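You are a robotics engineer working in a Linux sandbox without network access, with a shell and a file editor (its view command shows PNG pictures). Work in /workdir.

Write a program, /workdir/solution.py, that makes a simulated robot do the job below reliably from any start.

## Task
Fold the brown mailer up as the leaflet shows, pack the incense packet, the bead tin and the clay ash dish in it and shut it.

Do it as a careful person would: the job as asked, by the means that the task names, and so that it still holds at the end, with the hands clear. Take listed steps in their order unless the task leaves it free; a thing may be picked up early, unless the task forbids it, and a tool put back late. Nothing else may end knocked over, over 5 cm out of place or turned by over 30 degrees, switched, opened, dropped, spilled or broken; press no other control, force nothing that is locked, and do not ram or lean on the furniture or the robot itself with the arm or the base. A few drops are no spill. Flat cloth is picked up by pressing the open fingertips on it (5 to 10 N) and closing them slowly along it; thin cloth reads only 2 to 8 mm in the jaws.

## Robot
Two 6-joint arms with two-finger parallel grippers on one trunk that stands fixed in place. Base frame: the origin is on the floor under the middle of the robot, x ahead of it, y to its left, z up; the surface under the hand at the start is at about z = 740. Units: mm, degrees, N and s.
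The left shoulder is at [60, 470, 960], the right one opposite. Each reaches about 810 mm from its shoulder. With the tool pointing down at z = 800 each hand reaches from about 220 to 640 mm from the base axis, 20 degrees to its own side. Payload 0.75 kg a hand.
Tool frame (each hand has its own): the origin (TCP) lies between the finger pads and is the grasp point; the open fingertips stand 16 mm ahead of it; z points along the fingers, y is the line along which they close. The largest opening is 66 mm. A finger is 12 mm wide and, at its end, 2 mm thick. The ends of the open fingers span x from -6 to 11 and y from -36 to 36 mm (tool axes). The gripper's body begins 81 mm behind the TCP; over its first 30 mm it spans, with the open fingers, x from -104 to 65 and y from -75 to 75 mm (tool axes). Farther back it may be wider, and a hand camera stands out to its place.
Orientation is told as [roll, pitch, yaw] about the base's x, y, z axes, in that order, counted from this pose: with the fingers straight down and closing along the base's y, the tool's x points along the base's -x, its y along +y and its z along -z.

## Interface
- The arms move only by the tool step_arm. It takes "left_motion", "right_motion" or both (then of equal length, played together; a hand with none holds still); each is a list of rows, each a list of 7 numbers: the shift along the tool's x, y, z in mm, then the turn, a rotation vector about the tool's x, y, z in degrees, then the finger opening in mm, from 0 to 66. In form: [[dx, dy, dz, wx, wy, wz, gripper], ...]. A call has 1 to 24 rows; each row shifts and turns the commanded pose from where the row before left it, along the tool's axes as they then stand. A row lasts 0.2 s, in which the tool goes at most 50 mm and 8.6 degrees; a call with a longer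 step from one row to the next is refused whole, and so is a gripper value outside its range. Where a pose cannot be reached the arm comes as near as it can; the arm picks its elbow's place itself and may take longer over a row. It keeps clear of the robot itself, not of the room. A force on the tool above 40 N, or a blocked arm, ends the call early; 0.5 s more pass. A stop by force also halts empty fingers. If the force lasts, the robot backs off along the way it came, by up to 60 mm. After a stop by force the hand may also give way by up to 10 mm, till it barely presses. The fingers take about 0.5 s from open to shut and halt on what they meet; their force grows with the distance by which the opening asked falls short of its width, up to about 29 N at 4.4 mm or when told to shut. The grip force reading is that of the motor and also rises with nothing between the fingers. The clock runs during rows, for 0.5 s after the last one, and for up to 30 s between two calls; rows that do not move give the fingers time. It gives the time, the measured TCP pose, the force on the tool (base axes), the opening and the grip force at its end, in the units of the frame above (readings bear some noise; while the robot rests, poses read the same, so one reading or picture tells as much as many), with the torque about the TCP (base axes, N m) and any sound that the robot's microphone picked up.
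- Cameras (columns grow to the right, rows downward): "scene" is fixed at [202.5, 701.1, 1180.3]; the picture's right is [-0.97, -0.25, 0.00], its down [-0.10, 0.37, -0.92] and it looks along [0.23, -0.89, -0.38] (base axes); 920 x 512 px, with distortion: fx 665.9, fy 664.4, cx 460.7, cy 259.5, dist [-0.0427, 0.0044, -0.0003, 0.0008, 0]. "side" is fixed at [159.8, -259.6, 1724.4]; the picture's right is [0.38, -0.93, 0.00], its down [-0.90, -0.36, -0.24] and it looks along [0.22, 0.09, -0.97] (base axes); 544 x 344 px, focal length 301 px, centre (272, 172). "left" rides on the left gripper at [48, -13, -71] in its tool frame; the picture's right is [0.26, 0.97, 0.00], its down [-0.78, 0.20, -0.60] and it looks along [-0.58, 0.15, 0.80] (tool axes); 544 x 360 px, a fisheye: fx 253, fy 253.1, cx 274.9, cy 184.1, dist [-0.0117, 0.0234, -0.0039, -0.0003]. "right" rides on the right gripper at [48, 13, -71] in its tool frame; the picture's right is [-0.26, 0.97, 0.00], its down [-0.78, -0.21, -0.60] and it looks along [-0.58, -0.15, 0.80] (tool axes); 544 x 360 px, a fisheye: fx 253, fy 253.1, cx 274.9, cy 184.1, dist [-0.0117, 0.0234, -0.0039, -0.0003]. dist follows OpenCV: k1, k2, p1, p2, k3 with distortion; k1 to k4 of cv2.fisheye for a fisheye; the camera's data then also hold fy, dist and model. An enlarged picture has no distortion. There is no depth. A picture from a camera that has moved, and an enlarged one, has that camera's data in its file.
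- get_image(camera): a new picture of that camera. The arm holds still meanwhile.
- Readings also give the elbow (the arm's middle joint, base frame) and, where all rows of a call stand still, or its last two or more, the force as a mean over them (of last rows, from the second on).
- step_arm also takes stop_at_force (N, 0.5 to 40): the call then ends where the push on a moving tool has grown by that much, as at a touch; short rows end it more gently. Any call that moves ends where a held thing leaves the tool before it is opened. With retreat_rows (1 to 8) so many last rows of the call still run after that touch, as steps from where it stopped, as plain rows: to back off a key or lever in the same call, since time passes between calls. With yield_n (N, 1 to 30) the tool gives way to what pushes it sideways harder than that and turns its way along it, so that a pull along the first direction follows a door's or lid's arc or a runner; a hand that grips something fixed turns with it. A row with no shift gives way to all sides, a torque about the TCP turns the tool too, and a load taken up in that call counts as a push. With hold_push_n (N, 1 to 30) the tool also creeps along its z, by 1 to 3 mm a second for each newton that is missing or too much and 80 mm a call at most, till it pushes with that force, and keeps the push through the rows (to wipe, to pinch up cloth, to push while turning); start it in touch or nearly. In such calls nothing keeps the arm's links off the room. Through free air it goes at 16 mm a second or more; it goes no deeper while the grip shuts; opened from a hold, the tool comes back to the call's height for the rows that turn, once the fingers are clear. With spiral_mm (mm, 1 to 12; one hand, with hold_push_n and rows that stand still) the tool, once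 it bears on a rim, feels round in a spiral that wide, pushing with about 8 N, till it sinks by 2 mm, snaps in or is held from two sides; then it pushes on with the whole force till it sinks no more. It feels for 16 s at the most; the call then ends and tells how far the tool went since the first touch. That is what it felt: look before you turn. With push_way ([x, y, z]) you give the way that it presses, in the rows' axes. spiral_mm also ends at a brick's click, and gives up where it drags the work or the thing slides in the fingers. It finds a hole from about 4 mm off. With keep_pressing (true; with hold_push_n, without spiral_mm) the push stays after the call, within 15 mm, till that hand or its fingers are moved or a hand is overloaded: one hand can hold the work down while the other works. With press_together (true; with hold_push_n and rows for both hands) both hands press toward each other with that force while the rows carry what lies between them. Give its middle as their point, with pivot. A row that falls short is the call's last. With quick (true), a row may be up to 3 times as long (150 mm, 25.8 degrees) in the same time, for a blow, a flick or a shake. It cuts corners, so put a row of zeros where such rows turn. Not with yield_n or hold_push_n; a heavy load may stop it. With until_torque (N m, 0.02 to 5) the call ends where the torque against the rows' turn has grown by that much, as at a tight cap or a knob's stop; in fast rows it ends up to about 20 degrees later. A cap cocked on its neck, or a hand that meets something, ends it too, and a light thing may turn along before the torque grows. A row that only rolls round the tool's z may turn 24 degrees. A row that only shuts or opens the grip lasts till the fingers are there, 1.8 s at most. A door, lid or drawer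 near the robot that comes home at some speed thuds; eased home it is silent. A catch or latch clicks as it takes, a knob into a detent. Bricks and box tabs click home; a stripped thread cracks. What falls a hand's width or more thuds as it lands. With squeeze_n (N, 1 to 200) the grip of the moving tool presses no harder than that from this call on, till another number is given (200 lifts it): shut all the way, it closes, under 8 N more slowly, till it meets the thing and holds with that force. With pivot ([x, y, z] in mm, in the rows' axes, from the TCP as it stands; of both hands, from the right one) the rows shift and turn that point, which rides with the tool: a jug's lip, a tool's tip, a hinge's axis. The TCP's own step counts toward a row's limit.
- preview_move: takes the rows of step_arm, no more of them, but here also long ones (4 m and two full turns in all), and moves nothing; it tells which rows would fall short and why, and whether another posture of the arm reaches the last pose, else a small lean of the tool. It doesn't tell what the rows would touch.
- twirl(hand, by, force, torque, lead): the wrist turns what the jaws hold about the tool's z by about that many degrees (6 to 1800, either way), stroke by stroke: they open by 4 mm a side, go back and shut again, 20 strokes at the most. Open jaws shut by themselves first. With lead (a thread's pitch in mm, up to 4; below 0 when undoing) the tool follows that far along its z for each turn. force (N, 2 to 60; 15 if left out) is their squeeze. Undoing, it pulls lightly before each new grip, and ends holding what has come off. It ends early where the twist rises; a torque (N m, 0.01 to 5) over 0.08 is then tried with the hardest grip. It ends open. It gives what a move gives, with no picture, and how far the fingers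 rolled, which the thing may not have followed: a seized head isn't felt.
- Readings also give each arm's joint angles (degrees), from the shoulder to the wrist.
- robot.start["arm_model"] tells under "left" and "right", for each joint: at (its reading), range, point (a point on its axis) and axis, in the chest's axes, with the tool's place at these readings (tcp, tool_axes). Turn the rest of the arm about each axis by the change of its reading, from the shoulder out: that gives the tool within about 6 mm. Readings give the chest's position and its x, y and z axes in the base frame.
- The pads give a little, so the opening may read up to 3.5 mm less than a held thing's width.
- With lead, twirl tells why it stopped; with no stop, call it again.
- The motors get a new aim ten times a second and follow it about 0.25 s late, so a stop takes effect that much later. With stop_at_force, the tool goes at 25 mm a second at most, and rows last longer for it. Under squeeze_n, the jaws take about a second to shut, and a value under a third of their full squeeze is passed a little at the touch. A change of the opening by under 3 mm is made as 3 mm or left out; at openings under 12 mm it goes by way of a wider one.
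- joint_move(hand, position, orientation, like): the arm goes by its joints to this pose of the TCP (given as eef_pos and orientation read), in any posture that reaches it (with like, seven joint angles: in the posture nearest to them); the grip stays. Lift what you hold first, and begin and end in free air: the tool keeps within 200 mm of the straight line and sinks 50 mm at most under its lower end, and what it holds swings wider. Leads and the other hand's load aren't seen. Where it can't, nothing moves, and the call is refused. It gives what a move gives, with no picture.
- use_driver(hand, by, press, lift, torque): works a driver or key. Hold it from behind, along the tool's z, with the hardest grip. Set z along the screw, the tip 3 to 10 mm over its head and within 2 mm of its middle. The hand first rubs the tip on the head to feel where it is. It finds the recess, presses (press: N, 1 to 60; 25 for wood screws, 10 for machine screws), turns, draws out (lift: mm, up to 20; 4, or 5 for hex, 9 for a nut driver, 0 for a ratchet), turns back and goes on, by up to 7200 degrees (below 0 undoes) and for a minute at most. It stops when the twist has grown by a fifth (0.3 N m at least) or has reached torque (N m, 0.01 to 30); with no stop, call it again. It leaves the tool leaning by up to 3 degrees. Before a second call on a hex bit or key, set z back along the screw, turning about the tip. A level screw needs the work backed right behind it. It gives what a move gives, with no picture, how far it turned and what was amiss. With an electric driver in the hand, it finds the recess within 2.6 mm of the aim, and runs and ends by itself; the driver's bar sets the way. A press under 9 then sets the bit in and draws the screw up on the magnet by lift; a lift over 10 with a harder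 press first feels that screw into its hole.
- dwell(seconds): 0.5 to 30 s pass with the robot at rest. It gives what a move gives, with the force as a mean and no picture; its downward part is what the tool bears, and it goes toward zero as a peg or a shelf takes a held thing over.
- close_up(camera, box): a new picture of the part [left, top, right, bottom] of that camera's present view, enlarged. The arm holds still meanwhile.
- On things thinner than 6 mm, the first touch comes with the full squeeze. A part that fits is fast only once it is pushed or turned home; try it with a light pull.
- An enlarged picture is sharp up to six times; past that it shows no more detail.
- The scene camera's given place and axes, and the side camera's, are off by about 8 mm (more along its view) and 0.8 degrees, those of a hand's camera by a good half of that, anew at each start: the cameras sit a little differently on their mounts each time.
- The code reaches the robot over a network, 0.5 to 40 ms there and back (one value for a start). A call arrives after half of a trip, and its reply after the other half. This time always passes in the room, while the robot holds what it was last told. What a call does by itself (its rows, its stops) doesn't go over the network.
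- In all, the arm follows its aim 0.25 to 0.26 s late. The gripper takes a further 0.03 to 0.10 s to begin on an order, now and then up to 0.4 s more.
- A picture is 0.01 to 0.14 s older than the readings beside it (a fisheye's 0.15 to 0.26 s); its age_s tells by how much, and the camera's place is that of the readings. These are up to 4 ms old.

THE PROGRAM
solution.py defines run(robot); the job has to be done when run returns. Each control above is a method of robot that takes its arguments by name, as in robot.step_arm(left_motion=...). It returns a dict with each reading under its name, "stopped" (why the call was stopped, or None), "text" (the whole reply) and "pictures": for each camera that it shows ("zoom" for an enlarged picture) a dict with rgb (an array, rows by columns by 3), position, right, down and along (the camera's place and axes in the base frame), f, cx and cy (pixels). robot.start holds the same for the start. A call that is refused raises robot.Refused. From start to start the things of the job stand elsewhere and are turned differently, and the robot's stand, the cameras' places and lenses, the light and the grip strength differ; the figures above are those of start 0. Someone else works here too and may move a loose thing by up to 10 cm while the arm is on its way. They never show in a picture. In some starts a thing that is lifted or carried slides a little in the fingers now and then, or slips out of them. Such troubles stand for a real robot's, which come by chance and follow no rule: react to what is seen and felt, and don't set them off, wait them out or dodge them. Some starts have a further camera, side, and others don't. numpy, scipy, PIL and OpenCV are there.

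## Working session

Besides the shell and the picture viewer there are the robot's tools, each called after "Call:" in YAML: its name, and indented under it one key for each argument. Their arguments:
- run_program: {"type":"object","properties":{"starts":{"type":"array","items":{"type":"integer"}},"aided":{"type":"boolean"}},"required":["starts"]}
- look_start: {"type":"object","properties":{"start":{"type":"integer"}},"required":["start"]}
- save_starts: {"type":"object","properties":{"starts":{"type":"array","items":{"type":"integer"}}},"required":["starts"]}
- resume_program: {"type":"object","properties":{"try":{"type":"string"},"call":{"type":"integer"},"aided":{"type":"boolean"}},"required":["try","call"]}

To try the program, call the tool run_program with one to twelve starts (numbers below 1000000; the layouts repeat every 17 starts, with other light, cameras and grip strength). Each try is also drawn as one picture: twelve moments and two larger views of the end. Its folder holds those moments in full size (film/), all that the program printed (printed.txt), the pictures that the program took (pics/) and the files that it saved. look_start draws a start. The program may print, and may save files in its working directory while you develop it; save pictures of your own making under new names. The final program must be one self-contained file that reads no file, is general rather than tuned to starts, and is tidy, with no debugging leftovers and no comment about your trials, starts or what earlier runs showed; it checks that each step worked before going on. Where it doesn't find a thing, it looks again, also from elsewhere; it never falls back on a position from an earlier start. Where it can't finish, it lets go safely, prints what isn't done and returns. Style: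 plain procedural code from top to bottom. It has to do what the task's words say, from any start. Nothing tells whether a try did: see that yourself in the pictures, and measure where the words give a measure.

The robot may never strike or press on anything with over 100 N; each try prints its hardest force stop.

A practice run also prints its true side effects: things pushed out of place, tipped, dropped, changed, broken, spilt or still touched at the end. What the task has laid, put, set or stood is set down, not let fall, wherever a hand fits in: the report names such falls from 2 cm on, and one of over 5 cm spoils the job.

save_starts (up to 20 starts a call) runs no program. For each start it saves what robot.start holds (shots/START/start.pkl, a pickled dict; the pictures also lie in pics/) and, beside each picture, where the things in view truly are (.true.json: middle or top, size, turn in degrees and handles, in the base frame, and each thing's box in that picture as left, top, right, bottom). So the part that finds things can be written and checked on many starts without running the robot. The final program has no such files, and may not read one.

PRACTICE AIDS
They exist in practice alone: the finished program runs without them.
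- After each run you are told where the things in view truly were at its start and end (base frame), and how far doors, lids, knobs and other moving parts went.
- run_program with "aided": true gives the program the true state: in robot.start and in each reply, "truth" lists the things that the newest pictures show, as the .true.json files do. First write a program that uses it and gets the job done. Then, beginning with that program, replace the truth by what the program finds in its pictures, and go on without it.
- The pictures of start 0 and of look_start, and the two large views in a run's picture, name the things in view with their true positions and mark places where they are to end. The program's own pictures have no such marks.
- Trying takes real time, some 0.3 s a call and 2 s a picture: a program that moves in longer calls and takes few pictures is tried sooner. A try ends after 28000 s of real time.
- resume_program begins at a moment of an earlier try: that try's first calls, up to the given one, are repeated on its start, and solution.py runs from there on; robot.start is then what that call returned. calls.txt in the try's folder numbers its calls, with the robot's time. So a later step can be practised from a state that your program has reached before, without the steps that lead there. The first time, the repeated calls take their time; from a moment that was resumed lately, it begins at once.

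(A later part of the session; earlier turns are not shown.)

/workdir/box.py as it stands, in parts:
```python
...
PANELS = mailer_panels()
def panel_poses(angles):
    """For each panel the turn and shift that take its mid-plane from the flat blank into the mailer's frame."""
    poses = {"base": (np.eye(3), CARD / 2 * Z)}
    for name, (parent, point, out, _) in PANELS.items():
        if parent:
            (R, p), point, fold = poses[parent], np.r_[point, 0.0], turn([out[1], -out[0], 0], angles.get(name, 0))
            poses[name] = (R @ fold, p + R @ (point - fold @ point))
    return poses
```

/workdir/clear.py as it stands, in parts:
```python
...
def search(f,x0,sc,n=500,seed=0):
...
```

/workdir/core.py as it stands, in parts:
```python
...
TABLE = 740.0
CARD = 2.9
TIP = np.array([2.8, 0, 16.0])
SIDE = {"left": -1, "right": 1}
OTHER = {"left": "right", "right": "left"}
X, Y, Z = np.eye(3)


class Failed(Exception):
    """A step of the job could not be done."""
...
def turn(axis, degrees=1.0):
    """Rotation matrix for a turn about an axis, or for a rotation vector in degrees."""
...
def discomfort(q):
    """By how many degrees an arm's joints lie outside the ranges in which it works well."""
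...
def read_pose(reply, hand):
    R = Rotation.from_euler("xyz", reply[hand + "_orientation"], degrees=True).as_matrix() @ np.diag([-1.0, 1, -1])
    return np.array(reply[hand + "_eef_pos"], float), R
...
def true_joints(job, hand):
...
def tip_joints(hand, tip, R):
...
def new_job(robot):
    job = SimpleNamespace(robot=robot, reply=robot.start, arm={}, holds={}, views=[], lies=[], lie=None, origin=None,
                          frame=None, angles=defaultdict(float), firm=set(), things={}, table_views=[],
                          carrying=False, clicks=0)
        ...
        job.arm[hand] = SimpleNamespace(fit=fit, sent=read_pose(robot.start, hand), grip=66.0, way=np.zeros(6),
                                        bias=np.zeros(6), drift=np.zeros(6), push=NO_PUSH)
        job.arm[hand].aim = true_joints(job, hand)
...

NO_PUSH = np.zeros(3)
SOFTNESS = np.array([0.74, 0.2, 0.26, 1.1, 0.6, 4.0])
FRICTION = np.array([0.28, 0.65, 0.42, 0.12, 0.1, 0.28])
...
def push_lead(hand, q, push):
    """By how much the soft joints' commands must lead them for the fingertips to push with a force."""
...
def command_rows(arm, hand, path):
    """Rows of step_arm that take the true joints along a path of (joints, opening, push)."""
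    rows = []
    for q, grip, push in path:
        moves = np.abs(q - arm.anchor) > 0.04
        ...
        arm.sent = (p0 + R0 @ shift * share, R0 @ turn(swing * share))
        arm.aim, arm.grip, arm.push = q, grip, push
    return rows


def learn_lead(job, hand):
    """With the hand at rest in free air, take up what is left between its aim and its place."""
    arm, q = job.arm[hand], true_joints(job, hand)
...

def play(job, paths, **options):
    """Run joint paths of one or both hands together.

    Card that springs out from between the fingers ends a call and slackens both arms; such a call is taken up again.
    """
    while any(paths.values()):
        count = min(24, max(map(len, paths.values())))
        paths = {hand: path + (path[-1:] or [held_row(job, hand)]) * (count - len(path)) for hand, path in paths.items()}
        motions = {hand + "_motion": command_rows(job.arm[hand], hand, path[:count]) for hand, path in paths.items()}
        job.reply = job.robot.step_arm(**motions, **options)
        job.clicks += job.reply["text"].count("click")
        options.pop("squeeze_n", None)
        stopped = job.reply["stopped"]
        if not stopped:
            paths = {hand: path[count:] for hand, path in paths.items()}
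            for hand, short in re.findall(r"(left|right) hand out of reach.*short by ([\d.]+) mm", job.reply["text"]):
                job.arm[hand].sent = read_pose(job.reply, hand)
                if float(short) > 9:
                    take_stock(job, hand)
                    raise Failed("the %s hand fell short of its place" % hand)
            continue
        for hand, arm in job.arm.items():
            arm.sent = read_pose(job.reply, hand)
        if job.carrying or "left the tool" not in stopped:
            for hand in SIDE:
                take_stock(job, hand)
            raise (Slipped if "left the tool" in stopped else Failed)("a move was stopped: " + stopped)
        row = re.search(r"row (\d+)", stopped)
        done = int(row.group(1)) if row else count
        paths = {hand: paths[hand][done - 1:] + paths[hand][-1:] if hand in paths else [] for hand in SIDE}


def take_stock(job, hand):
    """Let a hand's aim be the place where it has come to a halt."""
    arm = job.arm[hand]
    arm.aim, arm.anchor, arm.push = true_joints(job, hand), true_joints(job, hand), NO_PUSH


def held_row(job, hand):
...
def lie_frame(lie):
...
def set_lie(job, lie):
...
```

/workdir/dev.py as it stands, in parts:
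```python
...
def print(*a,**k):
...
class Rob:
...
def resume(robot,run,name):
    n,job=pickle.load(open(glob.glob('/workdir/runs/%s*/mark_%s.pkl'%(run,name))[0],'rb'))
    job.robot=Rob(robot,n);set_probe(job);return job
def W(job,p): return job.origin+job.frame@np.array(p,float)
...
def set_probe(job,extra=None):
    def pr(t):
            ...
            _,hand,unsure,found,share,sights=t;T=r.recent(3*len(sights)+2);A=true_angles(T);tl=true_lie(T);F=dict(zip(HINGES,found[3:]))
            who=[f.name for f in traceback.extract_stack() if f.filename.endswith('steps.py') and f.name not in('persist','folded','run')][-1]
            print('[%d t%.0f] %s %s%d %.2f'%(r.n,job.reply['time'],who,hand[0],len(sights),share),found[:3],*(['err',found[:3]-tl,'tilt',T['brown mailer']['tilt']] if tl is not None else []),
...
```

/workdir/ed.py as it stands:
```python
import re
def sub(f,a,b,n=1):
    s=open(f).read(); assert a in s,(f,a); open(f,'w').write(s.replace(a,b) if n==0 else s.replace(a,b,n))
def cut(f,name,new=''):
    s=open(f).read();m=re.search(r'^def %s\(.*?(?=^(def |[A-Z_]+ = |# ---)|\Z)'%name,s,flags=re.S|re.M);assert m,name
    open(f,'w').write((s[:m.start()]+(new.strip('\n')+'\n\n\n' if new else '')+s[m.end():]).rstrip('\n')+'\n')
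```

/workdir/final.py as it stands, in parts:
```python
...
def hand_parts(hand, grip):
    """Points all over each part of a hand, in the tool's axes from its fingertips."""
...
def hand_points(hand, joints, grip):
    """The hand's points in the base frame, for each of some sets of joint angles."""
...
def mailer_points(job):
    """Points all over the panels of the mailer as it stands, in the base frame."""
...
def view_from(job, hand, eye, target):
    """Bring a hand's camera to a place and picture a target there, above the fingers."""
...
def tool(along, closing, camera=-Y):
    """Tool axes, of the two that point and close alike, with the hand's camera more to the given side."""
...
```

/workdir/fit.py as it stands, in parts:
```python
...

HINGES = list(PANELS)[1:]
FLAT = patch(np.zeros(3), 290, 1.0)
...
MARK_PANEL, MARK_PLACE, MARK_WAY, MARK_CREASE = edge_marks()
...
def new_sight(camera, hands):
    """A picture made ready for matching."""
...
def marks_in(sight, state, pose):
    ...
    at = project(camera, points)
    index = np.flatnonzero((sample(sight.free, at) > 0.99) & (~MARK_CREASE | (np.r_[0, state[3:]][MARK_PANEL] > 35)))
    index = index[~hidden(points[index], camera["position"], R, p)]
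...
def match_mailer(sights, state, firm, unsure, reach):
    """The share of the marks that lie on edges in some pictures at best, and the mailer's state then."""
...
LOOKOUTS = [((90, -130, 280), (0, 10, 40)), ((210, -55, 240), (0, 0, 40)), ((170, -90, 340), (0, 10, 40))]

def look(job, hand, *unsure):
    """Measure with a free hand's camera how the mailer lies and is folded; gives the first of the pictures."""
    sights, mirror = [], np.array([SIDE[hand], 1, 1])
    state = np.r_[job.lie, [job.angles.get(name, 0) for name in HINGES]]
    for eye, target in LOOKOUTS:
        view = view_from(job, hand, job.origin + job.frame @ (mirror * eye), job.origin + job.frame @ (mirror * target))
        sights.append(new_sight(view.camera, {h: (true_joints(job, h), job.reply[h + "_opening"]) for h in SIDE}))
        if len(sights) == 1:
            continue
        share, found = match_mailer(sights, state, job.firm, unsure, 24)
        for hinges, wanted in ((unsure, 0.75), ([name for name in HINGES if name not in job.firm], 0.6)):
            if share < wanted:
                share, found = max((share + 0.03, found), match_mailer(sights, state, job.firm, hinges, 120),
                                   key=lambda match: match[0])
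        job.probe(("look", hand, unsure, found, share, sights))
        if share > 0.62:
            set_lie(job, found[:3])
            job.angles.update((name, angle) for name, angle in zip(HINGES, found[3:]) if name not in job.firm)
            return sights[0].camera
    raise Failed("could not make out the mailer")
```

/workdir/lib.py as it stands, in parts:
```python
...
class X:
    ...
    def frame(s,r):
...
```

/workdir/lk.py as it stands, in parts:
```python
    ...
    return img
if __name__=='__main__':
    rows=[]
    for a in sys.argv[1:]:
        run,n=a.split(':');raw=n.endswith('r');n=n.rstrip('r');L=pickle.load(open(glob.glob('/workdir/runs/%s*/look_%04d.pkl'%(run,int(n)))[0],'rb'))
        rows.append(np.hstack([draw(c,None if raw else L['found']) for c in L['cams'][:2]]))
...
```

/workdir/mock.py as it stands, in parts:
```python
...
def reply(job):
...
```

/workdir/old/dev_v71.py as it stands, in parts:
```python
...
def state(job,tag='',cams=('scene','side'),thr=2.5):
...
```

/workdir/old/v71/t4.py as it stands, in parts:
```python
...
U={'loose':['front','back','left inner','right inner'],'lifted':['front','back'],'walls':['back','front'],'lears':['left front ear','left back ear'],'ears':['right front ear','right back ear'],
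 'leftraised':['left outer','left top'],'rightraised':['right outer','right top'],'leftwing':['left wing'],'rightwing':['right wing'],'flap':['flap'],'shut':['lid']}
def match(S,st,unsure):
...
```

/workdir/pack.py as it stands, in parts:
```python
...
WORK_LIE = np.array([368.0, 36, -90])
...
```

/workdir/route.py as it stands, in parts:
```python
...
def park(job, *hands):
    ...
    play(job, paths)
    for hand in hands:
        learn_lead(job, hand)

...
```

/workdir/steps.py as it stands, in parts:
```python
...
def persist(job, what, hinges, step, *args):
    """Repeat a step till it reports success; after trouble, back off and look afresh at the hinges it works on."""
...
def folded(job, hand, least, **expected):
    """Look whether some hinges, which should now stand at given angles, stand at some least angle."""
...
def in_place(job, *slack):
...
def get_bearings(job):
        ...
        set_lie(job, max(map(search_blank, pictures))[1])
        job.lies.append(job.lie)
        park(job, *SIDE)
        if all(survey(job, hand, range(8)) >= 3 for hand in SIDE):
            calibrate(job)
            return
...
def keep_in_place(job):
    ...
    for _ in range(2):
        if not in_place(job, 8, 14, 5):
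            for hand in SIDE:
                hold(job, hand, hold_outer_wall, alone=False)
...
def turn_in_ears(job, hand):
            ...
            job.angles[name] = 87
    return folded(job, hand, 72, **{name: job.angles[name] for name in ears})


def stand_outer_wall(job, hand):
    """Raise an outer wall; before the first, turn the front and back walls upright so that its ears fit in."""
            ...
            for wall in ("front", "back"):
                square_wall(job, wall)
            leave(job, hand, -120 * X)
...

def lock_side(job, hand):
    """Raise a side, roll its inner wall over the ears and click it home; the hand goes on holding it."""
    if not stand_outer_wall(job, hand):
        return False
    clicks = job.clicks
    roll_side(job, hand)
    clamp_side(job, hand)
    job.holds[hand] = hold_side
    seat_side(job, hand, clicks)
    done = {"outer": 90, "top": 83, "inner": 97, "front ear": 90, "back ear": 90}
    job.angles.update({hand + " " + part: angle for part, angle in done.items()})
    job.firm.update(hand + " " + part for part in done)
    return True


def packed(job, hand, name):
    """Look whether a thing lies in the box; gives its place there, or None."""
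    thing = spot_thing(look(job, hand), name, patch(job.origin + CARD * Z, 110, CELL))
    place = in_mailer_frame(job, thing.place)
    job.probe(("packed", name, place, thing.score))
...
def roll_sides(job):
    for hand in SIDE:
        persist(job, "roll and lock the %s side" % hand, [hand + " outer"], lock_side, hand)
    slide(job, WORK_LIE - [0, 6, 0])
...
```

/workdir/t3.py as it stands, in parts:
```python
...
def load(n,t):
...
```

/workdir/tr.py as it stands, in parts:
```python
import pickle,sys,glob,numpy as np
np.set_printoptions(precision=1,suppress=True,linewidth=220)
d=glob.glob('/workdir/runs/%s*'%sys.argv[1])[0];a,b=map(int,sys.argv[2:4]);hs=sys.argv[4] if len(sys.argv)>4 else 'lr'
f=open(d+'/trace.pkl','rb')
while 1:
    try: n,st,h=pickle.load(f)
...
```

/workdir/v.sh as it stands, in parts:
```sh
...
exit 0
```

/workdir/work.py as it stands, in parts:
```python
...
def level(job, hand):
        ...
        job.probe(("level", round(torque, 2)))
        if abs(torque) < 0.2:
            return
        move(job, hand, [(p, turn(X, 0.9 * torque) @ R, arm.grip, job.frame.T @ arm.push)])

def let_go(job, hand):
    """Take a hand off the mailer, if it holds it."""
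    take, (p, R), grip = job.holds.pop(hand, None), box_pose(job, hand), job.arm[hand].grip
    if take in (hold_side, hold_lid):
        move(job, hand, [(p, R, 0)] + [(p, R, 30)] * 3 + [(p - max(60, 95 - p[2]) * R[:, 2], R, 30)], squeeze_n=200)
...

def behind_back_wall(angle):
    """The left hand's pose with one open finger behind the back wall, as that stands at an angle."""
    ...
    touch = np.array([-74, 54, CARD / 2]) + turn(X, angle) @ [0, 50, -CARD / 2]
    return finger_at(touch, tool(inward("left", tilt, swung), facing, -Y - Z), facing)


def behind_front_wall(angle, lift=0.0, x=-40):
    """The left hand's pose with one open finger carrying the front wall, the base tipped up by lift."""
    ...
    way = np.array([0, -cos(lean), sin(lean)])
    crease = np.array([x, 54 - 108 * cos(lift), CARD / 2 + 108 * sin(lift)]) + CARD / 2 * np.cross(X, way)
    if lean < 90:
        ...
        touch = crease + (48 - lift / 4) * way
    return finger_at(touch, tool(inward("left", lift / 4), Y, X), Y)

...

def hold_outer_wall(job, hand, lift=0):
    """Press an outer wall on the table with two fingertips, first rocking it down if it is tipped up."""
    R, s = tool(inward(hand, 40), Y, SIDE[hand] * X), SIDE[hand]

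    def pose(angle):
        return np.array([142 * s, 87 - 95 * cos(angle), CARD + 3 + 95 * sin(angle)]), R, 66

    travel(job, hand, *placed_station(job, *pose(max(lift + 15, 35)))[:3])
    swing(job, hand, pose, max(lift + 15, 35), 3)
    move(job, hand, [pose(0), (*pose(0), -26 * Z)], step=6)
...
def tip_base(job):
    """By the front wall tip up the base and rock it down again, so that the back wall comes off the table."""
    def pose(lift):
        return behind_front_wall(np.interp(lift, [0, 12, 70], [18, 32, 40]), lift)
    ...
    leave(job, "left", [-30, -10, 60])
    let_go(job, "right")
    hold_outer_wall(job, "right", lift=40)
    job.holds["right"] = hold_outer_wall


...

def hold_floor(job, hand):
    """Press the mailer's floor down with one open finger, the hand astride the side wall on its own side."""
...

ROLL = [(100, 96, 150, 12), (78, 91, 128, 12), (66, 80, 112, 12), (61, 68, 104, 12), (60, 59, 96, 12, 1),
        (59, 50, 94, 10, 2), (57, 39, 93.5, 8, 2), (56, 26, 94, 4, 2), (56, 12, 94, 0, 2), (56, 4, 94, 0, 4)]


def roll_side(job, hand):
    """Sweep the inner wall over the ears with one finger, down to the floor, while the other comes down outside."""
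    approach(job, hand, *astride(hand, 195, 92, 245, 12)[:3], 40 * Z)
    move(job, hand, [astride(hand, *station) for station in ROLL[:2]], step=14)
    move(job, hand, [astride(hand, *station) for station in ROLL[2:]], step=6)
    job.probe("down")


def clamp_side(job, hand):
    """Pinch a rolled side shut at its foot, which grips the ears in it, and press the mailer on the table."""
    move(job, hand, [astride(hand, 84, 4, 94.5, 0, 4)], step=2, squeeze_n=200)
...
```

Call:
run_program:
  starts: [0]
  aided: true

```text
start 0: the program ran to its end; ended at 15 s after 11 calls; force stops 0; side effects: none; picture: runs/075_start0/film.png
truly, at the start (base frame, mm): brown mailer middle [348.0, -112.0, 741.0], turned -73.0 degrees; incense packet middle [291.0, -353.0, 749.0], turned -23.0 degrees; brown mailer inside top [352.0, -111.0, 743.0], turned -73.0 degrees; bead tin middle [506.0, 200.0, 749.0], turned -76.0 degrees; clay ash dish middle [519.0, -359.0, 748.0], turned -7.0 degrees; clay bough middle [425.0, -505.0, 784.0], turned 0.0 degrees; clay trunk middle [370.0, -563.0, 810.0], turned -90.0 degrees; clay wreath middle [467.0, -563.0, 809.0], turned 0.0 degrees; brown mailer left wall top middle [300.0, 41.0, 741.0], turned to 0.0 degrees (shut 90.0, open 0.0); brown mailer left back ear middle [394.0, 22.0, 741.0], turned to 0.0 degrees (shut 90.0, open 0.0); brown mailer left outer wall middle [310.0, 7.0, 741.0], turned to -0.0 degrees (shut 90.0, open 0.0); brown mailer left inner wall middle [290.0, 73.0, 741.0], turned to 0.0 degrees (shut 90.0, open 0.0); pegged painting block middle [425.0, -535.0, 756.0], turned -90.0 degrees; brown mailer right inner wall middle [406.0, -297.0, 741.0], turned to 0.0 degrees (shut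 90.0, open 0.0); brown mailer left lid wing middle [478.0, 39.0, 741.0], turned to 0.0 degrees (shut 90.0, open 0.0); brown mailer left front ear middle [234.0, -28.0, 741.0], turned to -0.0 degrees (shut 90.0, open 0.0)
truly, at the end (base frame, mm): brown mailer middle [348.0, -112.0, 741.0], turned -73.0 degrees; incense packet middle [291.0, -353.0, 749.0], turned -23.0 degrees; brown mailer inside top [352.0, -111.0, 743.0], turned -73.0 degrees; bead tin middle [506.0, 200.0, 749.0], turned -76.0 degrees; clay ash dish middle [519.0, -359.0, 748.0], turned -7.0 degrees; clay bough middle [425.0, -505.0, 784.0], turned 0.0 degrees; clay trunk middle [370.0, -563.0, 810.0], turned -90.0 degrees; brown mailer left wall top middle [300.0, 41.0, 741.0], turned to 0.0 degrees (shut 90.0, open 0.0); brown mailer left back ear middle [394.0, 22.0, 741.0], turned to 0.0 degrees (shut 90.0, open 0.0); brown mailer left outer wall middle [310.0, 7.0, 741.0], turned to -0.0 degrees (shut 90.0, open 0.0); brown mailer left inner wall middle [290.0, 73.0, 741.0], turned to 0.0 degrees (shut 90.0, open 0.0); clay wreath middle [467.0, -563.0, 809.0], turned 0.0 degrees; pegged painting block middle [425.0, -535.0, 756.0], turned -90.0 degrees; brown mailer right inner wall middle [406.0, -297.0, 741.0], turned to 0.0 degrees (shut 90.0, open 0.0); brown mailer left lid wing middle [478.0, 39.0, 741.0], turned to 0.0 degrees (shut 90.0, open 0.0); brown mailer left front ear middle [234.0, -28.0, 741.0], turned to -0.0 degrees (shut 90.0, open 0.0)
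truly, parts that move: brown mailer left wall top turns from 90 (shut) to 0 (open) degrees: 0 at the start, 0 to 0 on the way, 0 at the end; brown mailer left back ear turns from 90 (shut) to 0 (open) degrees: 0 at the start, 0 to 0 on the way, 0 at the end; brown mailer left outer wall turns from 90 (shut) to 0 (open) degrees: -0 at the start, -0 to -0 on the way, -0 at the end; brown mailer left inner wall turns from 90 (shut) to 0 (open) degrees: 0 at the start, 0 to 0 on the way, 0 at the end; brown mailer right inner wall turns from 90 (shut) to 0 (open) degrees: 0 at the start, 0 to 0 on the way, 0 at the end; brown mailer left lid wing turns from 90 (shut) to 0 (open) degrees: 0 at the start, 0 to 0 on the way, 0 at the end; brown mailer left front ear turns from 90 (shut) to 0 (open) degrees: -0 at the start, -0 to -0 on the way, -0 at the end; brown mailer right wall top turns from 90 (shut) to 0 (open) degrees: 0 at the start, 0 to 0 on the way, 0 at the end
```

```bash
cd /workdir; ./v.sh | grep -v SHORT | cut -c1-900
```

```text
start 0.9 [350.4, 41.7, 994.6] [1.1, 0.7, -0.2] []
out 2.1 [411.5, 40.5, 1000.8] [0.1, 0.1, -0.1] ['left hand out of reach, approached as far as the arm can: row 3 (row 3: the arm is stretched; short by 29.0 mm and 0.0 degrees)']
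still 3.0 [411.0, 40.6, 999.8] [0.3, 0.2, -0.1] []
back 5.3 [171.8, 43.6, 991.8] [1.6, 0.4, -0.5] []
jm 6.5 [349.4, 44.7, 984.7] [2.2, 1.2, 0.1] []
out-back 7.7 [413.8, 43.1, 984.6] [1.9, 1.2, 0.0] ['left hand out of reach, approached as far as the arm can: row 3 (row 3: the arm is stretched; short by 27.0 mm and 0.0 degrees)']
jm 9.0 [352.3, 42.6, 975.6] [3.0, 2.0, -0.3] []
down 10.8 [348.4, 50.0, 809.9] [1.8, 1.1, -0.2] []
in-back 12.4 [194.4, 51.4, 801.3] [2.9, 1.3, -0.5] ["left hand out of reach, approached as far as the arm can: row 6 (row 6: the arm would meet the robot's body; short by 25.0 mm and 0.0 degrees)"]
up 14.2 [194.7, 45.6, 976.7] [3.5, 1.6, -0.5] []
jm 15.4 [349.5, 44.8, 985.3] [2.3, 1.5, 0.2] []
```

```bash
cd /workdir; python3 tr.py 073_start0 90 110 r; sed -n 98,104p runs/073_start0/calls.txt | cut -c1-400; grep -h SHORT runs/07[0-3]*/log.txt | cut -c1-200 | head -20
```

```text
90 make_room/handle/put_down | r [325.9 -79.2 241.6] d[ 3.2 -2.1 -0.5] F[-1.  0.  0.] T[ 0.  0. -0.] g65.5 0
91 hold/hold_outer_wall/travel | r [325.9 -79.2 241.6] d[ 3.3 -2.1 -0.5] F[-1.  0.  1.] T[ 0.  0. -0.] g65.5 0
92 hold_outer_wall/swing/move | r [325.9 -79.2 241.6] d[ 3.4 -2.1 -0.4] F[-0.  1.  0.] T[ 0.  0. -0.] g65.5 0
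93 hold/hold_outer_wall/move | r [325.9 -79.2 241.6] d[ 3.5 -2.1 -0.4] F[-1.  0. -1.] T[ 0.1  0.  -0. ] g65.5 0
94 pry/approach/travel | r [196.7  -0.   57.7] d[0.  0.8 0.5] F[ 2. -3. -0.] T[-0.  -0.   0.1] g65.5 0
95 pry/approach/arrive | r [192.4   1.   13.4] d[2.2 0.3 0.5] F[1. 0. 1.] T[ 0.1 -0.  -0. ] g65.5 0
96 pry/approach/arrive | r [196.2   0.3   9.2] d[-0.8  0.7 -0. ] F[-1.  0.  1.] T[-0.  -0.1 -0. ] g65.5 0
97 pry/approach/arrive | r [196.1   0.6   7.7] d[ 0.6 -0.2 -0.4] F[ 0. -0.  0.] T[ 0. -0. -0.] g65.5 0
98 loosen_inner_wall/pry/move | r [196.7  -0.    1.7] d[-0.2 -0.8  0.4] F[ 1.  1. 30.] T[-0.1  0.9  0. ] g65.1 0
99 loosen_inner_wall/pry/move | r [194.2   0.    1.8] d[-0.9 -0.5  0.6] F[ 2. -2. 24.] T[-0.1  0.6 -0.1] g58.0 8
100 loosen_inner_wall/pry/move | r [187.9   0.   20.8] d[-2.4  0.   1.9] F[ 4. -2. 26.] T[ 0.   0.5 -0.2] g58.0 8
101 loosen_inner_wall/pry/move | r [189.8   0.   25.3] d[-2.9  0.7 -0.9] F[-0.  0.  2.] T[-0. -0.  0.] g62.6 0
102 pry/leave/move | r [177.5   0.   56.1] d[ -1.4 -15.1 -28.5] F[ 0. -1. -0.] T[ 0. -0.  0.] g62.8 0
103 hold_down/approach/travel | r [ 88.6 104.5  93.9] d[  1.7 -14.  -30. ] F[-2.  3. -2.] T[-0. -0.  0.] g0.0 20
104 hold_down/approach/arrive | r [ 78.  101.3  11. ] d[-0.8 -6.4 -7. ] F[  9. -10.  13.] T[-0.2 -0.   0.1] g0.0 20
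105 hold_down/approach/arrive | r [ 68.1 103.   10.8] d[ 3.  -3.  -6.6] F[10. -9. 14.] T[-0.2 -0.   0.2] g0.0 20
106 hold_down/approach/arrive | r [ 59.4 109.5  16.8] d[  5.   -3.3 -12.2] F[ 5. -3.  5.] T[-0.1 -0.   0.1] g0.0 20
107 hold_down/approach/arrive | r [ 58.1 111.9  13.1] d[-3.5 -6.9 -6.6] F[ 2. -3.  1.] T[-0.  -0.   0.1] g0.0 20
108 hold_back_wall/hold_down/move | r [ 72.  100.    4.3] d[-3.4 -0.3 -0.5] F[-2. -2. 14.] T[-0.1  0.1  0. ] g0.0 20
109 hold/let_go/move | r [ 72.  100.    4.3] d[-3.4 -0.5 -0.4] F[-1. -3. 16.] T[-0.2  0.1 -0.1] g0.0 20
110 let_go/leave/move | r [ 72.  100.    4.3] d[-3.4 -0.5 -0.4] F[-0. -2. 15.] T[-0.2  0.1 -0. ] g0.0 20
98 153.1 s step_arm
99 154.8 s step_arm
100 157.7 s step_arm
101 159.4 s step_arm
102 160.3 s step_arm
103 163.5 s step_arm
104 164.8 s step_arm
   [388] SHORT ["right hand out of reach, approached as far as the arm can: row 1 (row 1: the arm would meet the robot's body; short by 6.0 mm and 0.0 degrees)"]
   [390] SHORT ["right hand out of reach, approached as far as the arm can: row 1 (row 1: the arm would meet the robot's body; short by 22.0 mm and 0.0 degrees)"]
   [391] SHORT ["right hand out of reach, approached as far as the arm can: row 1 (row 1: the arm would meet the robot's body; short by 4.0 mm and 0.0 degrees)"]
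   [392] SHORT ["right hand out of reach, approached as far as the arm can: row 18 (row 18: the arm would meet the robot's body; short by 4.0 mm and 0.0 degrees)"]
   [215] SHORT ["left hand out of reach, approached as far as the arm can: row 11 (row 11: the arm would meet the robot's body; short by 9.0 mm and 3.0 degrees)"]
   [216] SHORT ["left hand out of reach, approached as far as the arm can: row 1 (row 1: the arm would meet the robot's body; short by 30.0 mm and 5.0 degrees)"]
   [217] SHORT ["left hand out of reach, approached as far as the arm can: row 1 (row 1: the arm would meet the robot's body; short by 31.0 mm and 8.0 degrees)"]
   [218] SHORT ["left hand out of reach, approached as far as the arm can: row 1 (row 1: the arm would meet the robot's body; short by 32.0 mm and 8.0 degrees)"]
   [219] SHORT ["left hand out of reach, approached as far as the arm can: row 1 (row 1: the arm would meet the robot's body; short by 32.0 mm and 8.0 degrees)"]
   [220] SHORT ["left hand out of reach, approached as far as the arm can: row 1 (row 1: the arm would meet the robot's body; short by 43.0 mm and 5.0 degrees)"]
   [221] SHORT ["left hand out of reach, approached as far as the arm can: row 1 (row 1: the arm would meet the robot's body; short by 43.0 mm and 9.0 degrees)"]
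   [222] SHORT ["left hand out of reach, approached as far as the arm can: row 1 (row 1: the arm would meet the robot's body; short by 48.0 mm and 7.0 degrees)"]
   [224] SHORT ["left hand out of reach, approached as far as the arm can: row 1 (row 1: the arm would meet the robot's body; short by 26.0 mm and 4.0 degrees)"]
   [225] SHORT ["left hand out of reach, approached as far as the arm can: row 2 (row 2: the arm would meet the robot's body; short by 42.0 mm and 7.0 degrees)"]
   [123] SHORT ['left hand out of reach, approached as far as the arm can: row 1 (row 1: joint 2 at its end (1 is at the shoulder); short by 12.0 mm and 0.0 degrees)']
   [124] SHORT ['left hand out of reach, approached as far as the arm can: row 1 (row 1: joint 2 at its end (1 is at the shoulder); short by 9.0 mm and 1.0 degrees)']
   [430] SHORT ['right hand out of reach, approached as far as the arm can: row 8 (row 8: joint 2 at its end (1 is at the shoulder); short by 8.0 mm and 2.0 degrees)']
   [432] SHORT ['right hand out of reach, approached as far as the arm can: row 1 (row 1: joint 2 at its end (1 is at the shoulder); short by 9.0 mm and 1.0 degrees)']
   [433] SHORT ['right hand out of reach, approached as far as the arm can: row 1 (row 1: joint 2 at its end (1 is at the shoulder); short by 11.0 mm and 1.0 degrees)']
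   [434] SHORT ['right hand out of reach, approached as far as the arm can: row 1 (row 1: joint 2 at its end (1 is at the shoulder); short by 18.0 mm and 3.0 degrees)']
```

```bash
cd /workdir; python3 - <<'E'
import pickle
from steps import *
np.set_printoptions(precision=1,suppress=True)
s=pickle.load(open('shots/0/start.pkl','rb'))
for h in SIDE: print([j['range'] for j in s['arm_model'][h]['joints']] if 'joints' in s['arm_model'][h] else s['arm_model'][h])
for lie in ([368,32.6,-88],[368,36,-90],[373,43,-87.5],[363,29,-92.5]):
  o,F=lie_frame(lie)
  for hand in SIDE:
    out=SIDE[hand]*X;pivot=np.array([165*SIDE[hand],0,CARD])
    for a in (0,38):
        across=out*cos(a)+Z*sin(a);p=pivot+across*29;R=tool(out*sin(a)-Z*cos(a),across,-Y-.1*SIDE[hand]*X)
        q=tip_joints(hand,o+F@p,F@R);print(lie,hand,a,q,push_lead(hand,q,-26*Z))
E
```

```text
{'at': [55.88, 35.61, 0.0, 49.64, 0.0, 96.13, 55.58], 'range': [[-175.0, 175.0], [-104.0, 70.0], [0.0, 0.0], [2.0, 178.0], [-175.0, 175.0], [-105.0, 126.0], [-175.0, 175.0]], 'point': [[60.0, 470.0, -48.1], [60.0, 470.0, 0.0], [60.0, 470.0, 0.0], [185.1, 285.3, 209.2], [297.0, 120.3, 225.8], [352.9, 37.8, 234.1], [351.4, 39.9, 129.4]], 'axis': [[0.0, 0.0, -1.0], [0.8278, 0.561, 0.0], [0.0, 0.0, 0.0], [0.8278, 0.561, 0.0], [-0.559, 0.825, -0.0828], [0.8278, 0.561, 0.0], [0.0135, -0.0199, 0.9997]], 'slides': [False, False, False, False, False, False, False], 'tcp': [350.2, 41.8, 34.4], 'tool_axes': [[-0.9999, 0.0042, 0.0128], [0.0045, 0.9998, 0.0199], [-0.0127, 0.0199, -0.9997]]}
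{'at': [10.45, -4.77, 0.0, 108.87, -0.09, 76.94, 10.39], 'range': [[-175.0, 175.0], [-104.0, 70.0], [0.0, 0.0], [2.0, 178.0], [-175.0, 175.0], [-105.0, 126.0], [-175.0, 175.0]], 'point': [[60.0, -470.0, -48.0], [60.0, -470.0, 0.0], [60.0, -470.0, 0.0], [93.9, -463.8, 303.9], [284.6, -428.6, 255.2], [380.0, -411.0, 230.8], [378.1, -411.5, 126.1]], 'axis': [[0.0, 0.0, 1.0], [-0.1814, 0.9834, 0.0], [0.0, 0.0, 0.0], [-0.1814, 0.9834, 0.0], [0.9538, 0.1759, -0.2437], [-0.1818, 0.9833, -0.0016], [-0.0176, -0.0048, -0.9998]], 'slides': [False, False, False, False, False, False, False], 'tcp': [376.5, -412.0, 31.1], 'tool_axes': [[-0.9999, -0.0006, 0.0168], [-0.0007, 1.0, -0.0048], [-0.0168, -0.0048, -0.9998]]}
[368, 32.6, -88] left 0 [ 38.7  29.6 111.2  -0.   39.1  40.7] [ 0.   2.   1.3 -0.  -0.   0. ]
[368, 32.6, -88] left 38 [ 51.1  46.9  82.5 -21.9  83.1  62.1] [ 0.   2.   0.8  1.7 -1.8  0.2]
[368, 32.6, -88] right 0 [44.2 36.4 97.3  0.  46.3 42.2] [ 0.   2.3  1.5 -0.  -0.   0. ]
[368, 32.6, -88] right 38 [ 55.1  56.6  62.2 -21.7  92.9  58.2] [ 0.   2.3  1.   1.9 -1.8  0.2]
[368, 36, -90] left 0 [ 37.7  30.  110.4  -0.   39.6  37.7] [ 0.   2.   1.3 -0.  -0.   0. ]
[368, 36, -90] left 38 [ 50.6  46.7  83.  -23.2  82.1  60.5] [ 0.   2.   0.9  1.8 -1.8  0.2]
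[368, 36, -90] right 0 [45.1 36.1 98.   0.  45.9 45.1] [ 0.   2.3  1.4 -0.  -0.   0. ]
[368, 36, -90] right 38 [ 55.4  57.   61.5 -20.5  94.   60. ] [ 0.   2.3  1.   1.8 -1.8  0.2]
[373, 43, -87.5] left 0 [ 37.2  29.2 112.1  -0.   38.7  39.7] [ 0.   2.   1.3 -0.  -0.   0. ]
[373, 43, -87.5] left 38 [ 49.9  46.2  84.2 -22.3  82.1  62. ] [ 0.   2.   0.8  1.7 -1.8  0.2]
[373, 43, -87.5] right 0 [44.6 38.1 93.9  0.  48.  42.1] [ 0.   2.4  1.5 -0.  -0.   0. ]
[373, 43, -87.5] right 38 [ 55.2  59.2  56.8 -22.   95.4  56.9] [ 0.   2.3  1.1  2.  -1.8  0.2]
[363, 29, -92.5] left 0 [ 38.2  30.9 108.6  -0.   40.5  35.7] [ 0.   2.1  1.3 -0.  -0.   0. ]
[363, 29, -92.5] left 38 [ 51.4  47.3  81.7 -24.1  82.2  59. ] [ 0.   2.   0.9  1.9 -1.8  0.2]
[363, 29, -92.5] right 0 [ 45.7  34.2 101.9   0.   43.9  48.2] [ 0.   2.2  1.4 -0.  -0.   0. ]
[363, 29, -92.5] right 38 [ 55.6  54.9  65.8 -19.   92.7  63. ] [ 0.   2.2  1.   1.7 -1.9  0.2]
```

```bash
cd /workdir; python3 - <<'E'
from ed import *
# --- shortfalls
sub('core.py','bias=np.zeros(6), drift=np.zeros(6), push=NO_PUSH)','bias=np.zeros(6), drift=np.zeros(6), push=NO_PUSH, astray=0.0)')
sub('core.py','''    rows = []
    for q, grip, push in path:''','''    rows, arm.trail = [], []
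    for q, grip, push in path:''')
sub('core.py','''        arm.aim, arm.grip, arm.push = q, grip, push
''','''        arm.trail.append(arm.sent)
        arm.aim, arm.grip, arm.push = q, grip, push
''')
cut('core.py','play','''
def play(job, paths, **options):
    """Run joint paths of one or both hands together.

    A call ends early at a row that falls short, and where card springs out from between the fingers; the latter
    also slackens both arms. Such a call is taken up again.
    """
    while any(paths.values()):
        count = min(24, max(map(len, paths.values())))
        paths = {hand: path + (path[-1:] or [held_row(job, hand)]) * (count - len(path)) for hand, path in paths.items()}
        motions = {hand + "_motion": command_rows(job.arm[hand], hand, path[:count]) for hand, path in paths.items()}
        job.reply = job.robot.step_arm(**motions, **options)
        job.clicks += job.reply["text"].count("click")
        options.pop("squeeze_n", None)
        stopped = job.reply["stopped"]
        if stopped:
            for hand, arm in job.arm.items():
                arm.sent, arm.astray = read_pose(job.reply, hand), 0.0
            if job.carrying or "left the tool" not in stopped:
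                take_stock(job)
                raise (Slipped if "left the tool" in stopped else Failed)("a move was stopped: " + stopped)
            row = re.search(r"row (\\d+)", stopped)
            done = int(row[1]) if row else count
            paths = {hand: paths[hand][done - 1:] + paths[hand][-1:] if hand in paths else [] for hand in SIDE}
            continue
        for hand, row, mm, degrees in re.findall(SHORTFALL, job.reply["text"]):
            count = int(row)
            job.arm[hand].astray += float(mm) + float(degrees) + 0.1
        for hand in paths:
            job.arm[hand].sent = job.arm[hand].trail[count - 1]
        for hand in paths:
            if job.arm[hand].astray > 16:
                job.arm[hand].sent, job.arm[hand].astray = read_pose(job.reply, hand), 1.0
                take_stock(job)
                raise Failed("the %s hand fell short of its place" % hand)
        paths = {hand: path[count:] for hand, path in paths.items()}
''')
sub('core.py','NO_PUSH = np.zeros(3)\n','''SHORTFALL = r"(left|right) hand out of reach.*?row (\\d+).*?short by ([\\d.]+) mm and ([\\d.]+)"
NO_PUSH = np.zeros(3)
''')
cut('core.py','take_stock','''
def take_stock(job):
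    """Let each hand's aim be the place where it has come to a halt."""
    for hand, arm in job.arm.items():
        arm.aim, arm.anchor, arm.push = true_joints(job, hand), true_joints(job, hand), NO_PUSH


def settle(job, hand):
    """End a way through free air. After a row that fell short the commanded pose is uncertain, so set it afresh."""
    arm = job.arm[hand]
    if arm.astray:
        angles = Rotation.from_matrix(arm.sent[1] @ UPRIGHT).as_euler("xyz", degrees=True)
        try:
            job.reply = job.robot.joint_move(hand=hand, position=arm.sent[0].tolist(), orientation=angles.tolist(),
                                             like=list(map(float, job.reply[hand + "_joint angles"])))
            arm.astray = 0.0
        except job.robot.Refused:
            return
    learn_lead(job, hand)
''')
sub('core.py','.as_matrix() @ np.diag([-1.0, 1, -1])','.as_matrix() @ UPRIGHT')
sub('core.py','X, Y, Z = np.eye(3)\n','X, Y, Z = np.eye(3)\nUPRIGHT = np.diag([-1.0, 1, -1])\n')
sub('route.py','''rest})
    learn_lead(job, hand)''','''rest})
    settle(job, hand)''')
sub('route.py','''    for hand in hands:
        learn_lead(job, hand)''','''    for hand in hands:
        settle(job, hand)''')
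sub('steps.py','''        job.lies.append(job.lie)
        for hand in SIDE:
            survey''','''        job.lies.append(job.lie)
        park(job, *SIDE)
        for hand in SIDE:
            survey''')
# --- tilt
sub('box.py','''    """For each panel the turn and shift that take its mid-plane from the flat blank into the mailer's frame."""
    poses = {"base": (np.eye(3), CARD / 2 * Z)}''','''    """For each panel the turn and shift that take its mid-plane from the flat blank into the mailer's frame.

    The base's own angle tells how far the whole mailer has tipped back, about the foot of its back wall.
    """
    tipped = turn(-X, angles.get("base", 0))
    poses = {"base": (tipped, CARD / 2 * Z + 54 * (Y - tipped @ Y))}''')
sub('fit.py','HINGES = list(PANELS)[1:]','HINGES = list(PANELS)')
sub('fit.py','np.r_[0, state[3:]][MARK_PANEL]','state[3 + MARK_PANEL]')
sub('core.py','firm=set(), things','firm={"base"}, things')
sub('work.py','''        if abs(torque) < 0.2:''','''        if abs(torque) < 0.33:''')
sub('work.py','turn(X, 0.9 * torque)','turn(X, 0.8 * torque)')
E
grep -n "take_stock" *.py | grep -v final; cat > t11.py <<'E'
import pickle,glob,sys
from fit import *
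np.set_printoptions(precision=1,suppress=True,linewidth=200)
def load(a):
    run,n=a.split(':');L=pickle.load(open(glob.glob('/workdir/runs/%s*/look_%04d.pkl'%(run,int(n)))[0],'rb'))
    for k in('prior','found'):
        if len(L[k])<3+len(HINGES): L[k]=np.insert(L[k],3,0)
    L['firm']|={'base'};L['sights']=[new_sight(c,h) for c,h in zip(L['cams'],L['hands'])];return L
def rep(L,share,f,keys): print('%.2f'%share,f[:3]-(L['true'] if L['true'] is not None else 0),' '.join('%s=%.0f/%s'%(k,f[3+HINGES.index(k)],L['angles'].get(k)) for k in keys))
def put(s,**a):
    s=s.copy()
    for k,v in a.items(): s[3+HINGES.index(k.replace('_',' '))]=v
    return s
if __name__=='__main__':
    for a in '073_start5:275 073_start5:285 073_start5:309 073_start5:320 073_start7:283 073_start7:294 073_start7:318 073_start7:330 073_start3:226 073_start3:261 073_start3:273'.split():
        L=load(a);rep(L,*match_mailer(L['sights'],L['prior'],L['firm'],['front','back'],24),['front','back'])
    for a in '073_start0:188',:
        L=load(a);rep(L,*match_mailer(L['sights'],put(L['prior'],base=22),L['firm']-{'base'},[],24),['front','back','base'])
    for a in '073_start3:334 073_start7:392 073_start3:345'.split():
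        L=load(a);rep(L,*match_mailer(L['sights'],put(L['prior'],left_outer=50,left_top=30,left_inner=70),L['firm'],['left outer'],24),['left outer','left top','left inner','front','back'])
E
OMP_NUM_THREADS=1 python3 t11.py
```

```text
core.py:222:                take_stock(job)
core.py:236:                take_stock(job)
core.py:241:def take_stock(job):
0.90 [ 2.9 -1.9 -0.7] front=78/80.2 back=77/76.1
0.84 [ 3.6 -0.2 -1.1] front=75/80.2 back=76/76.1
0.87 [ 3.6 -0.3 -0.3] front=83/82.0 back=77/77.8
0.88 [ 3.6 -1.6  0.3] front=83/82.0 back=78/77.8
0.92 [-1.3 -4.  -0.5] front=82/81.8 back=78/78.4
0.92 [-0.1 -3.7 -0.5] front=81/81.8 back=78/78.4
0.93 [-0.  -2.3 -1.1] front=83/82.0 back=79/79.8
0.92 [-1.2 -3.4 -0.6] front=83/82.0 back=79/79.8
0.95 [0.3 1.  0.3] front=83/82.4 back=77/76.6
0.93 [-0.7  1.3 -0.3] front=83/82.5 back=80/80.3
0.95 [0.5 1.2 0.4] front=83/82.5 back=80/80.3
0.86 [-3.  -1.7 -0.6] front=85/85.5 back=19/23.0 base=23/None
0.95 [0.4 0.8 0.2] left outer=52/51.6 left top=34/32.3 left inner=71/72.7 front=90/89.8 back=81/80.6
0.91 [-0.9 -4.4 -1.1] left outer=52/51.5 left top=33/30.2 left inner=73/75.6 front=89/88.0 back=78/78.2
0.96 [0.  1.4 0.4] left outer=52/None left top=34/32.2 left inner=71/72.7 front=89/89.8 back=81/80.6
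```

```bash
cd /workdir; python3 - <<'E'
from ed import *
cut('fit.py','look','''
def look(job, hand, *unsure):
    """Measure with a free hand's camera how the mailer lies and is folded; gives the first of the pictures."""
    sights, mirror = [], np.array([SIDE[hand], 1, 1])
    states = [np.r_[job.lie, [job.angles[name] for name in HINGES]]]
    if not job.holds and 8 < job.angles["back"] < 60:
        states = [np.r_[job.lie, tipped, states[0][4:]] for tipped in (0, job.angles["back"])]
    loose = [name for name in HINGES if name not in job.firm]
    for eye, target in LOOKOUTS:
        view = view_from(job, hand, job.origin + job.frame @ (mirror * eye), job.origin + job.frame @ (mirror * target))
        sights.append(new_sight(view.camera, {h: (true_joints(job, h), job.reply[h + "_opening"]) for h in SIDE}))
        if len(sights) == 1:
            continue
        share = 0
        for hinges, reach, wanted in ((unsure, 24, 1), (unsure, 120, 0.72), (loose, 120, 0.66)):
            for state in states if share < wanted else []:
                score, fitted = match_mailer(sights, state, job.firm, hinges, reach)
                if score > share + 0.03:
                    share, found = score, fitted
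        job.probe(("look", hand, unsure, found, share, sights))
        moved = np.linalg.norm(found[:3] - job.lie) > 15
        if share > (0.7 if len(sights) < len(LOOKOUTS) else 0.62) + 0.07 * moved:
            set_lie(job, found[:3])
            job.angles.update((name, angle) for name, angle in zip(HINGES, found[3:]) if name in loose + ["base"])
            return sights[0].camera
    raise Failed("could not make out the mailer")
''')
sub('fit.py','        share = 0\n','        share, found = 0, states[0]\n')
sub('work.py','def behind_back_wall(angle):','def behind_back_wall(angle, grip=66):')
sub('work.py','facing, -Y - Z), facing)','facing, -Y - Z), facing, grip)')
sub('work.py','def behind_front_wall(angle, lift=0.0, x=-40):','def behind_front_wall(angle, lift=0.0, grip=66):')
sub('work.py','np.array([x, 54 - 108','np.array([-40, 54 - 108')
sub('work.py','tool(inward("left", lift / 4), Y, X), Y)','tool(inward("left", lift / 4), Y, X), Y, grip)')
sub('work.py','def hold_outer_wall(job, hand, lift=0):','def hold_outer_wall(job, hand):')
sub('work.py','''    R, s = tool(inward(hand, 40), Y, SIDE[hand] * X), SIDE[hand]
''','''    R, s = tool(inward(hand, 40), Y, SIDE[hand] * X), SIDE[hand]
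    lift = max(job.angles.pop("base", 0) + 20, 35)
''')
sub('work.py','pose(max(lift + 15, 35))','pose(lift)')
sub('work.py','pose, max(lift + 15, 35), 3)','pose, lift, 3)')
sub('work.py','''    let_go(job, "right")
    hold_outer_wall(job, "right", lift=40)
    job.holds["right"] = hold_outer_wall
''','''    job.angles.update(base=35, back=35, front=22)
    hold(job, "right", hold_outer_wall)
''')
cut('work.py','on_ear')
cut('work.py','square_wall')
sub('work.py','def hold_floor(job, hand):','''def square_front_wall(job):
    """Push the front wall upright again, till its ears stand on the floor."""
    def pose(angle):
        return behind_front_wall(angle, grip=40)

    approach(job, "left", *pose(70), 45 * Z)
    swing(job, "left", pose, 70, 96, step=6)
    job.probe("front")
    swing(job, "left", pose, 96, 78)
    leave(job, "left", 70 * Z)


def square_back_wall(job):
    """Push the back wall upright again, till its ears stand on the floor."""
    def pose(angle):
        return behind_back_wall(angle, grip=0)

    approach(job, "left", *pose(60), [-75, 15, 10])
    swing(job, "left", pose, 60, 91, step=6)
    job.probe("back")
    swing(job, "left", pose, 91, 72)
    leave(job, "left", [-90, 25, 20])


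def hold_floor(job, hand):''')
cut('work.py','roll_side','''
def roll_side(job, hand):
    """Sweep the inner wall over the ears with one finger, down to the floor, while the other comes down outside."""
    stations = [astride(hand, *station) for station in ROLL if job.angles[hand + " inner"] < 45]
    stations = stations or [astride(hand, *station) for station in ROLL_AGAIN + ROLL[4:]]
    approach(job, hand, *stations[0][:3], 40 * Z)
    move(job, hand, stations[1:3], step=14)
    move(job, hand, stations[3:], step=6)
    job.probe("down")
''')
sub('work.py','''ROLL = [(100, 96, 150, 12), (78, 91, 128, 12), (66, 80, 112, 12), (61, 68, 104, 12), (60, 59, 96, 12, 1),
        (59, 50, 94, 10, 2), (57, 39, 93.5, 8, 2), (56, 26, 94, 4, 2), (56, 12, 94, 0, 2), (56, 4, 94, 0, 4)]
''','''ROLL = [(195, 92, 245, 12), (100, 96, 150, 12), (78, 91, 128, 12), (66, 80, 112, 12), (61, 68, 104, 12), (60, 59, 96, 12, 1),
        (59, 50, 94, 10, 2), (57, 39, 93.5, 8, 2), (56, 26, 94, 4, 2), (56, 12, 94, 0, 2), (56, 4, 94, 0, 4)]
ROLL_AGAIN = [(118, 86, 164, 45), (80, 88, 126, 45), (52, 88, 98, 45), (56, 76, 97, 28)]
''')
sub('work.py','ROLL_AGAIN + ROLL[4:]','ROLL_AGAIN + ROLL[5:]')
cut('steps.py','stand_outer_wall','''
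def square_walls(job):
    """Folding the ears bends their walls outward, and then the ears stand too high for the sides to go over them."""
    if min(job.angles["front"], job.angles["back"]) < 85:
        hold(job, "right", hold_outer_wall)
        look(job, "left", "front", "back")
        for wall, square in (("front", square_front_wall), ("back", square_back_wall)):
            if job.angles[wall] < 86:
                square(job)
    return folded(job, "left", 85, front=88, back=88)


def stand_outer_wall(job, hand):
    hold(job, OTHER[hand], hold_floor if hand == "left" else hold_side)
    look(job, hand)
    if job.angles[hand + " inner"] < 45:
        raise_side(job, hand)
        job.angles.update({hand + " top": 12, hand + " inner": 21})
    return folded(job, hand, 30, **{hand + " outer": 48})
''')
cut('steps.py','lock_side','''
def lock_side(job, hand):
    """Raise a side, roll its inner wall over the ears and click it home; the hand goes on holding it."""
    if hand == "left":
        persist(job, "square the walls", ["front", "back"], square_walls)
    if not stand_outer_wall(job, hand):
        return False
    clicks = job.clicks
    job.holds.pop(hand, None)
    roll_side(job, hand)
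    job.angles.update({hand + " outer": 52, hand + " top": 32, hand + " inner": 73})
    clamp_side(job, hand)
    job.holds[hand] = hold_side
    seat_side(job, hand, clicks)
    done = {"outer": 90, "top": 83, "inner": 97, "front ear": 90, "back ear": 90}
    job.angles.update({hand + " " + part: angle for part, angle in done.items()})
    job.firm.update(hand + " " + part for part in done)
    return True
''')
sub('steps.py','    job.holds.pop(hand, None)\n','')
sub('steps.py','''    return folded(job, hand, 72, **{name: job.angles[name] for name in ears})''','''    job.angles.update(front=82, back=78)
    return folded(job, hand, 72, **{name: job.angles[name] for name in ears})''')
sub('steps.py','''persist(job, "roll and lock the %s side" % hand, [hand + " outer"], lock_side, hand)''','''persist(job, "roll and lock the %s side" % hand, [hand + " outer", "front", "back"], lock_side, hand)''')
sub('steps.py','''    if not in_place(job, 8, 14, 5):
''','''    if not in_place(job, 8, 14, 5):
''') if 0 else None
sub('dev.py',"    job.robot=Rob(robot,n);","    job.firm.add('base')\n    for a in job.arm.values(): a.__dict__.setdefault('astray',0.)\n    job.robot=Rob(robot,n);")
E
cat > t12.py <<'E'
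from steps import *
np.set_printoptions(precision=0,suppress=True,linewidth=200)
job=SimpleNamespace(angles={});set_lie(job,WORK_LIE)
base={'left front ear':88,'left back ear':88,'right front ear':88,'right back ear':88,'left inner':14,'right inner':14}
def room(hand,st,ang):
    job.angles={**base,**ang};T=cKDTree(mailer_points(job));p,R,g=placed_station(job,*st[:3])[:3];q=tip_joints(hand,p,R)
    return [round(T.query((P+TIP)@R.T+p-R@TIP)[0].min()) for P in hand_parts(hand,g)],'disc',round(discomfort(q)),'low',round(hand_points(hand,[q],g)[0][:,2].min()-TABLE),'x',round(hand_points(hand,[q],g)[0][:,0].min())
for extra in ({},{'left outer':52,'left top':32,'left inner':73}):
    for a,b in ((60,76),(60,70),(72,76),(80,84),(91,91)): print('back',a,b,room('left',behind_back_wall(a,0),{'front':88,'back':b,**extra}))
    for a,b in ((70,80),(80,80),(96,91)): print('front',a,b,room('left',behind_front_wall(a,0,40),{'front':b,'back':88,**extra}))
for st,o in zip(ROLL_AGAIN,(52,55,85,88)):
    for h in SIDE: print(h,st,room(h,astride(h,*st),{'front':88,'back':88,h+' outer':o,h+' top':32,h+' inner':73}))
E
python3 t12.py
```

```text
back 60 76 ([14, 2, 22, 39, 23, 31], 'disc', 0, 'low', 17, 'x', 392)
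back 60 70 ([10, 2, 22, 40, 23, 24], 'disc', 0, 'low', 17, 'x', 392)
back 72 76 ([6, 2, 23, 40, 27, 24], 'disc', 0, 'low', 19, 'x', 391)
back 80 84 ([6, 2, 24, 41, 29, 31], 'disc', 0, 'low', 21, 'x', 391)
back 91 91 ([3, 2, 27, 45, 28, 37], 'disc', 0, 'low', 23, 'x', 393)
front 70 80 ([13, 24, 40, 78, 68, 84], 'disc', 0, 'low', 40, 'x', 236)
front 80 80 ([4, 35, 30, 68, 67, 81], 'disc', 0, 'low', 46, 'x', 247)
front 96 91 ([3, 37, 14, 52, 51, 65], 'disc', 0, 'low', 49, 'x', 263)
back 60 76 ([14, 2, 22, 39, 35, 31], 'disc', 0, 'low', 17, 'x', 392)
back 60 70 ([10, 2, 22, 40, 35, 24], 'disc', 0, 'low', 17, 'x', 392)
back 72 76 ([6, 2, 23, 40, 39, 24], 'disc', 0, 'low', 19, 'x', 391)
back 80 84 ([6, 2, 24, 41, 40, 31], 'disc', 0, 'low', 21, 'x', 391)
back 91 91 ([3, 2, 27, 45, 40, 37], 'disc', 0, 'low', 23, 'x', 393)
front 70 80 ([13, 23, 40, 78, 68, 68], 'disc', 0, 'low', 40, 'x', 236)
front 80 80 ([4, 26, 30, 68, 67, 73], 'disc', 0, 'low', 46, 'x', 247)
front 96 91 ([3, 27, 14, 52, 51, 65], 'disc', 0, 'low', 49, 'x', 263)
left (118, 86, 164, 45) ([19, 34, 79, 90, 67, 112], 'disc', 0, 'low', 38, 'x', 227)
right (118, 86, 164, 45) ([34, 19, 79, 90, 67, 112], 'disc', 0, 'low', 38, 'x', 227)
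left (80, 88, 126, 45) ([9, 4, 64, 66, 31, 88], 'disc', 0, 'low', 40, 'x', 227)
right (80, 88, 126, 45) ([4, 9, 64, 66, 31, 88], 'disc', 0, 'low', 40, 'x', 227)
left (52, 88, 98, 45) ([24, 2, 57, 51, 14, 84], 'disc', 0, 'low', 40, 'x', 227)
right (52, 88, 98, 45) ([2, 24, 57, 51, 14, 84], 'disc', 0, 'low', 40, 'x', 227)
left (56, 76, 97, 28) ([13, 3, 60, 53, 16, 90], 'disc', 9, 'low', 53, 'x', 221)
right (56, 76, 97, 28) ([3, 13, 60, 53, 16, 90], 'disc', 0, 'low', 53, 'x', 221)
```

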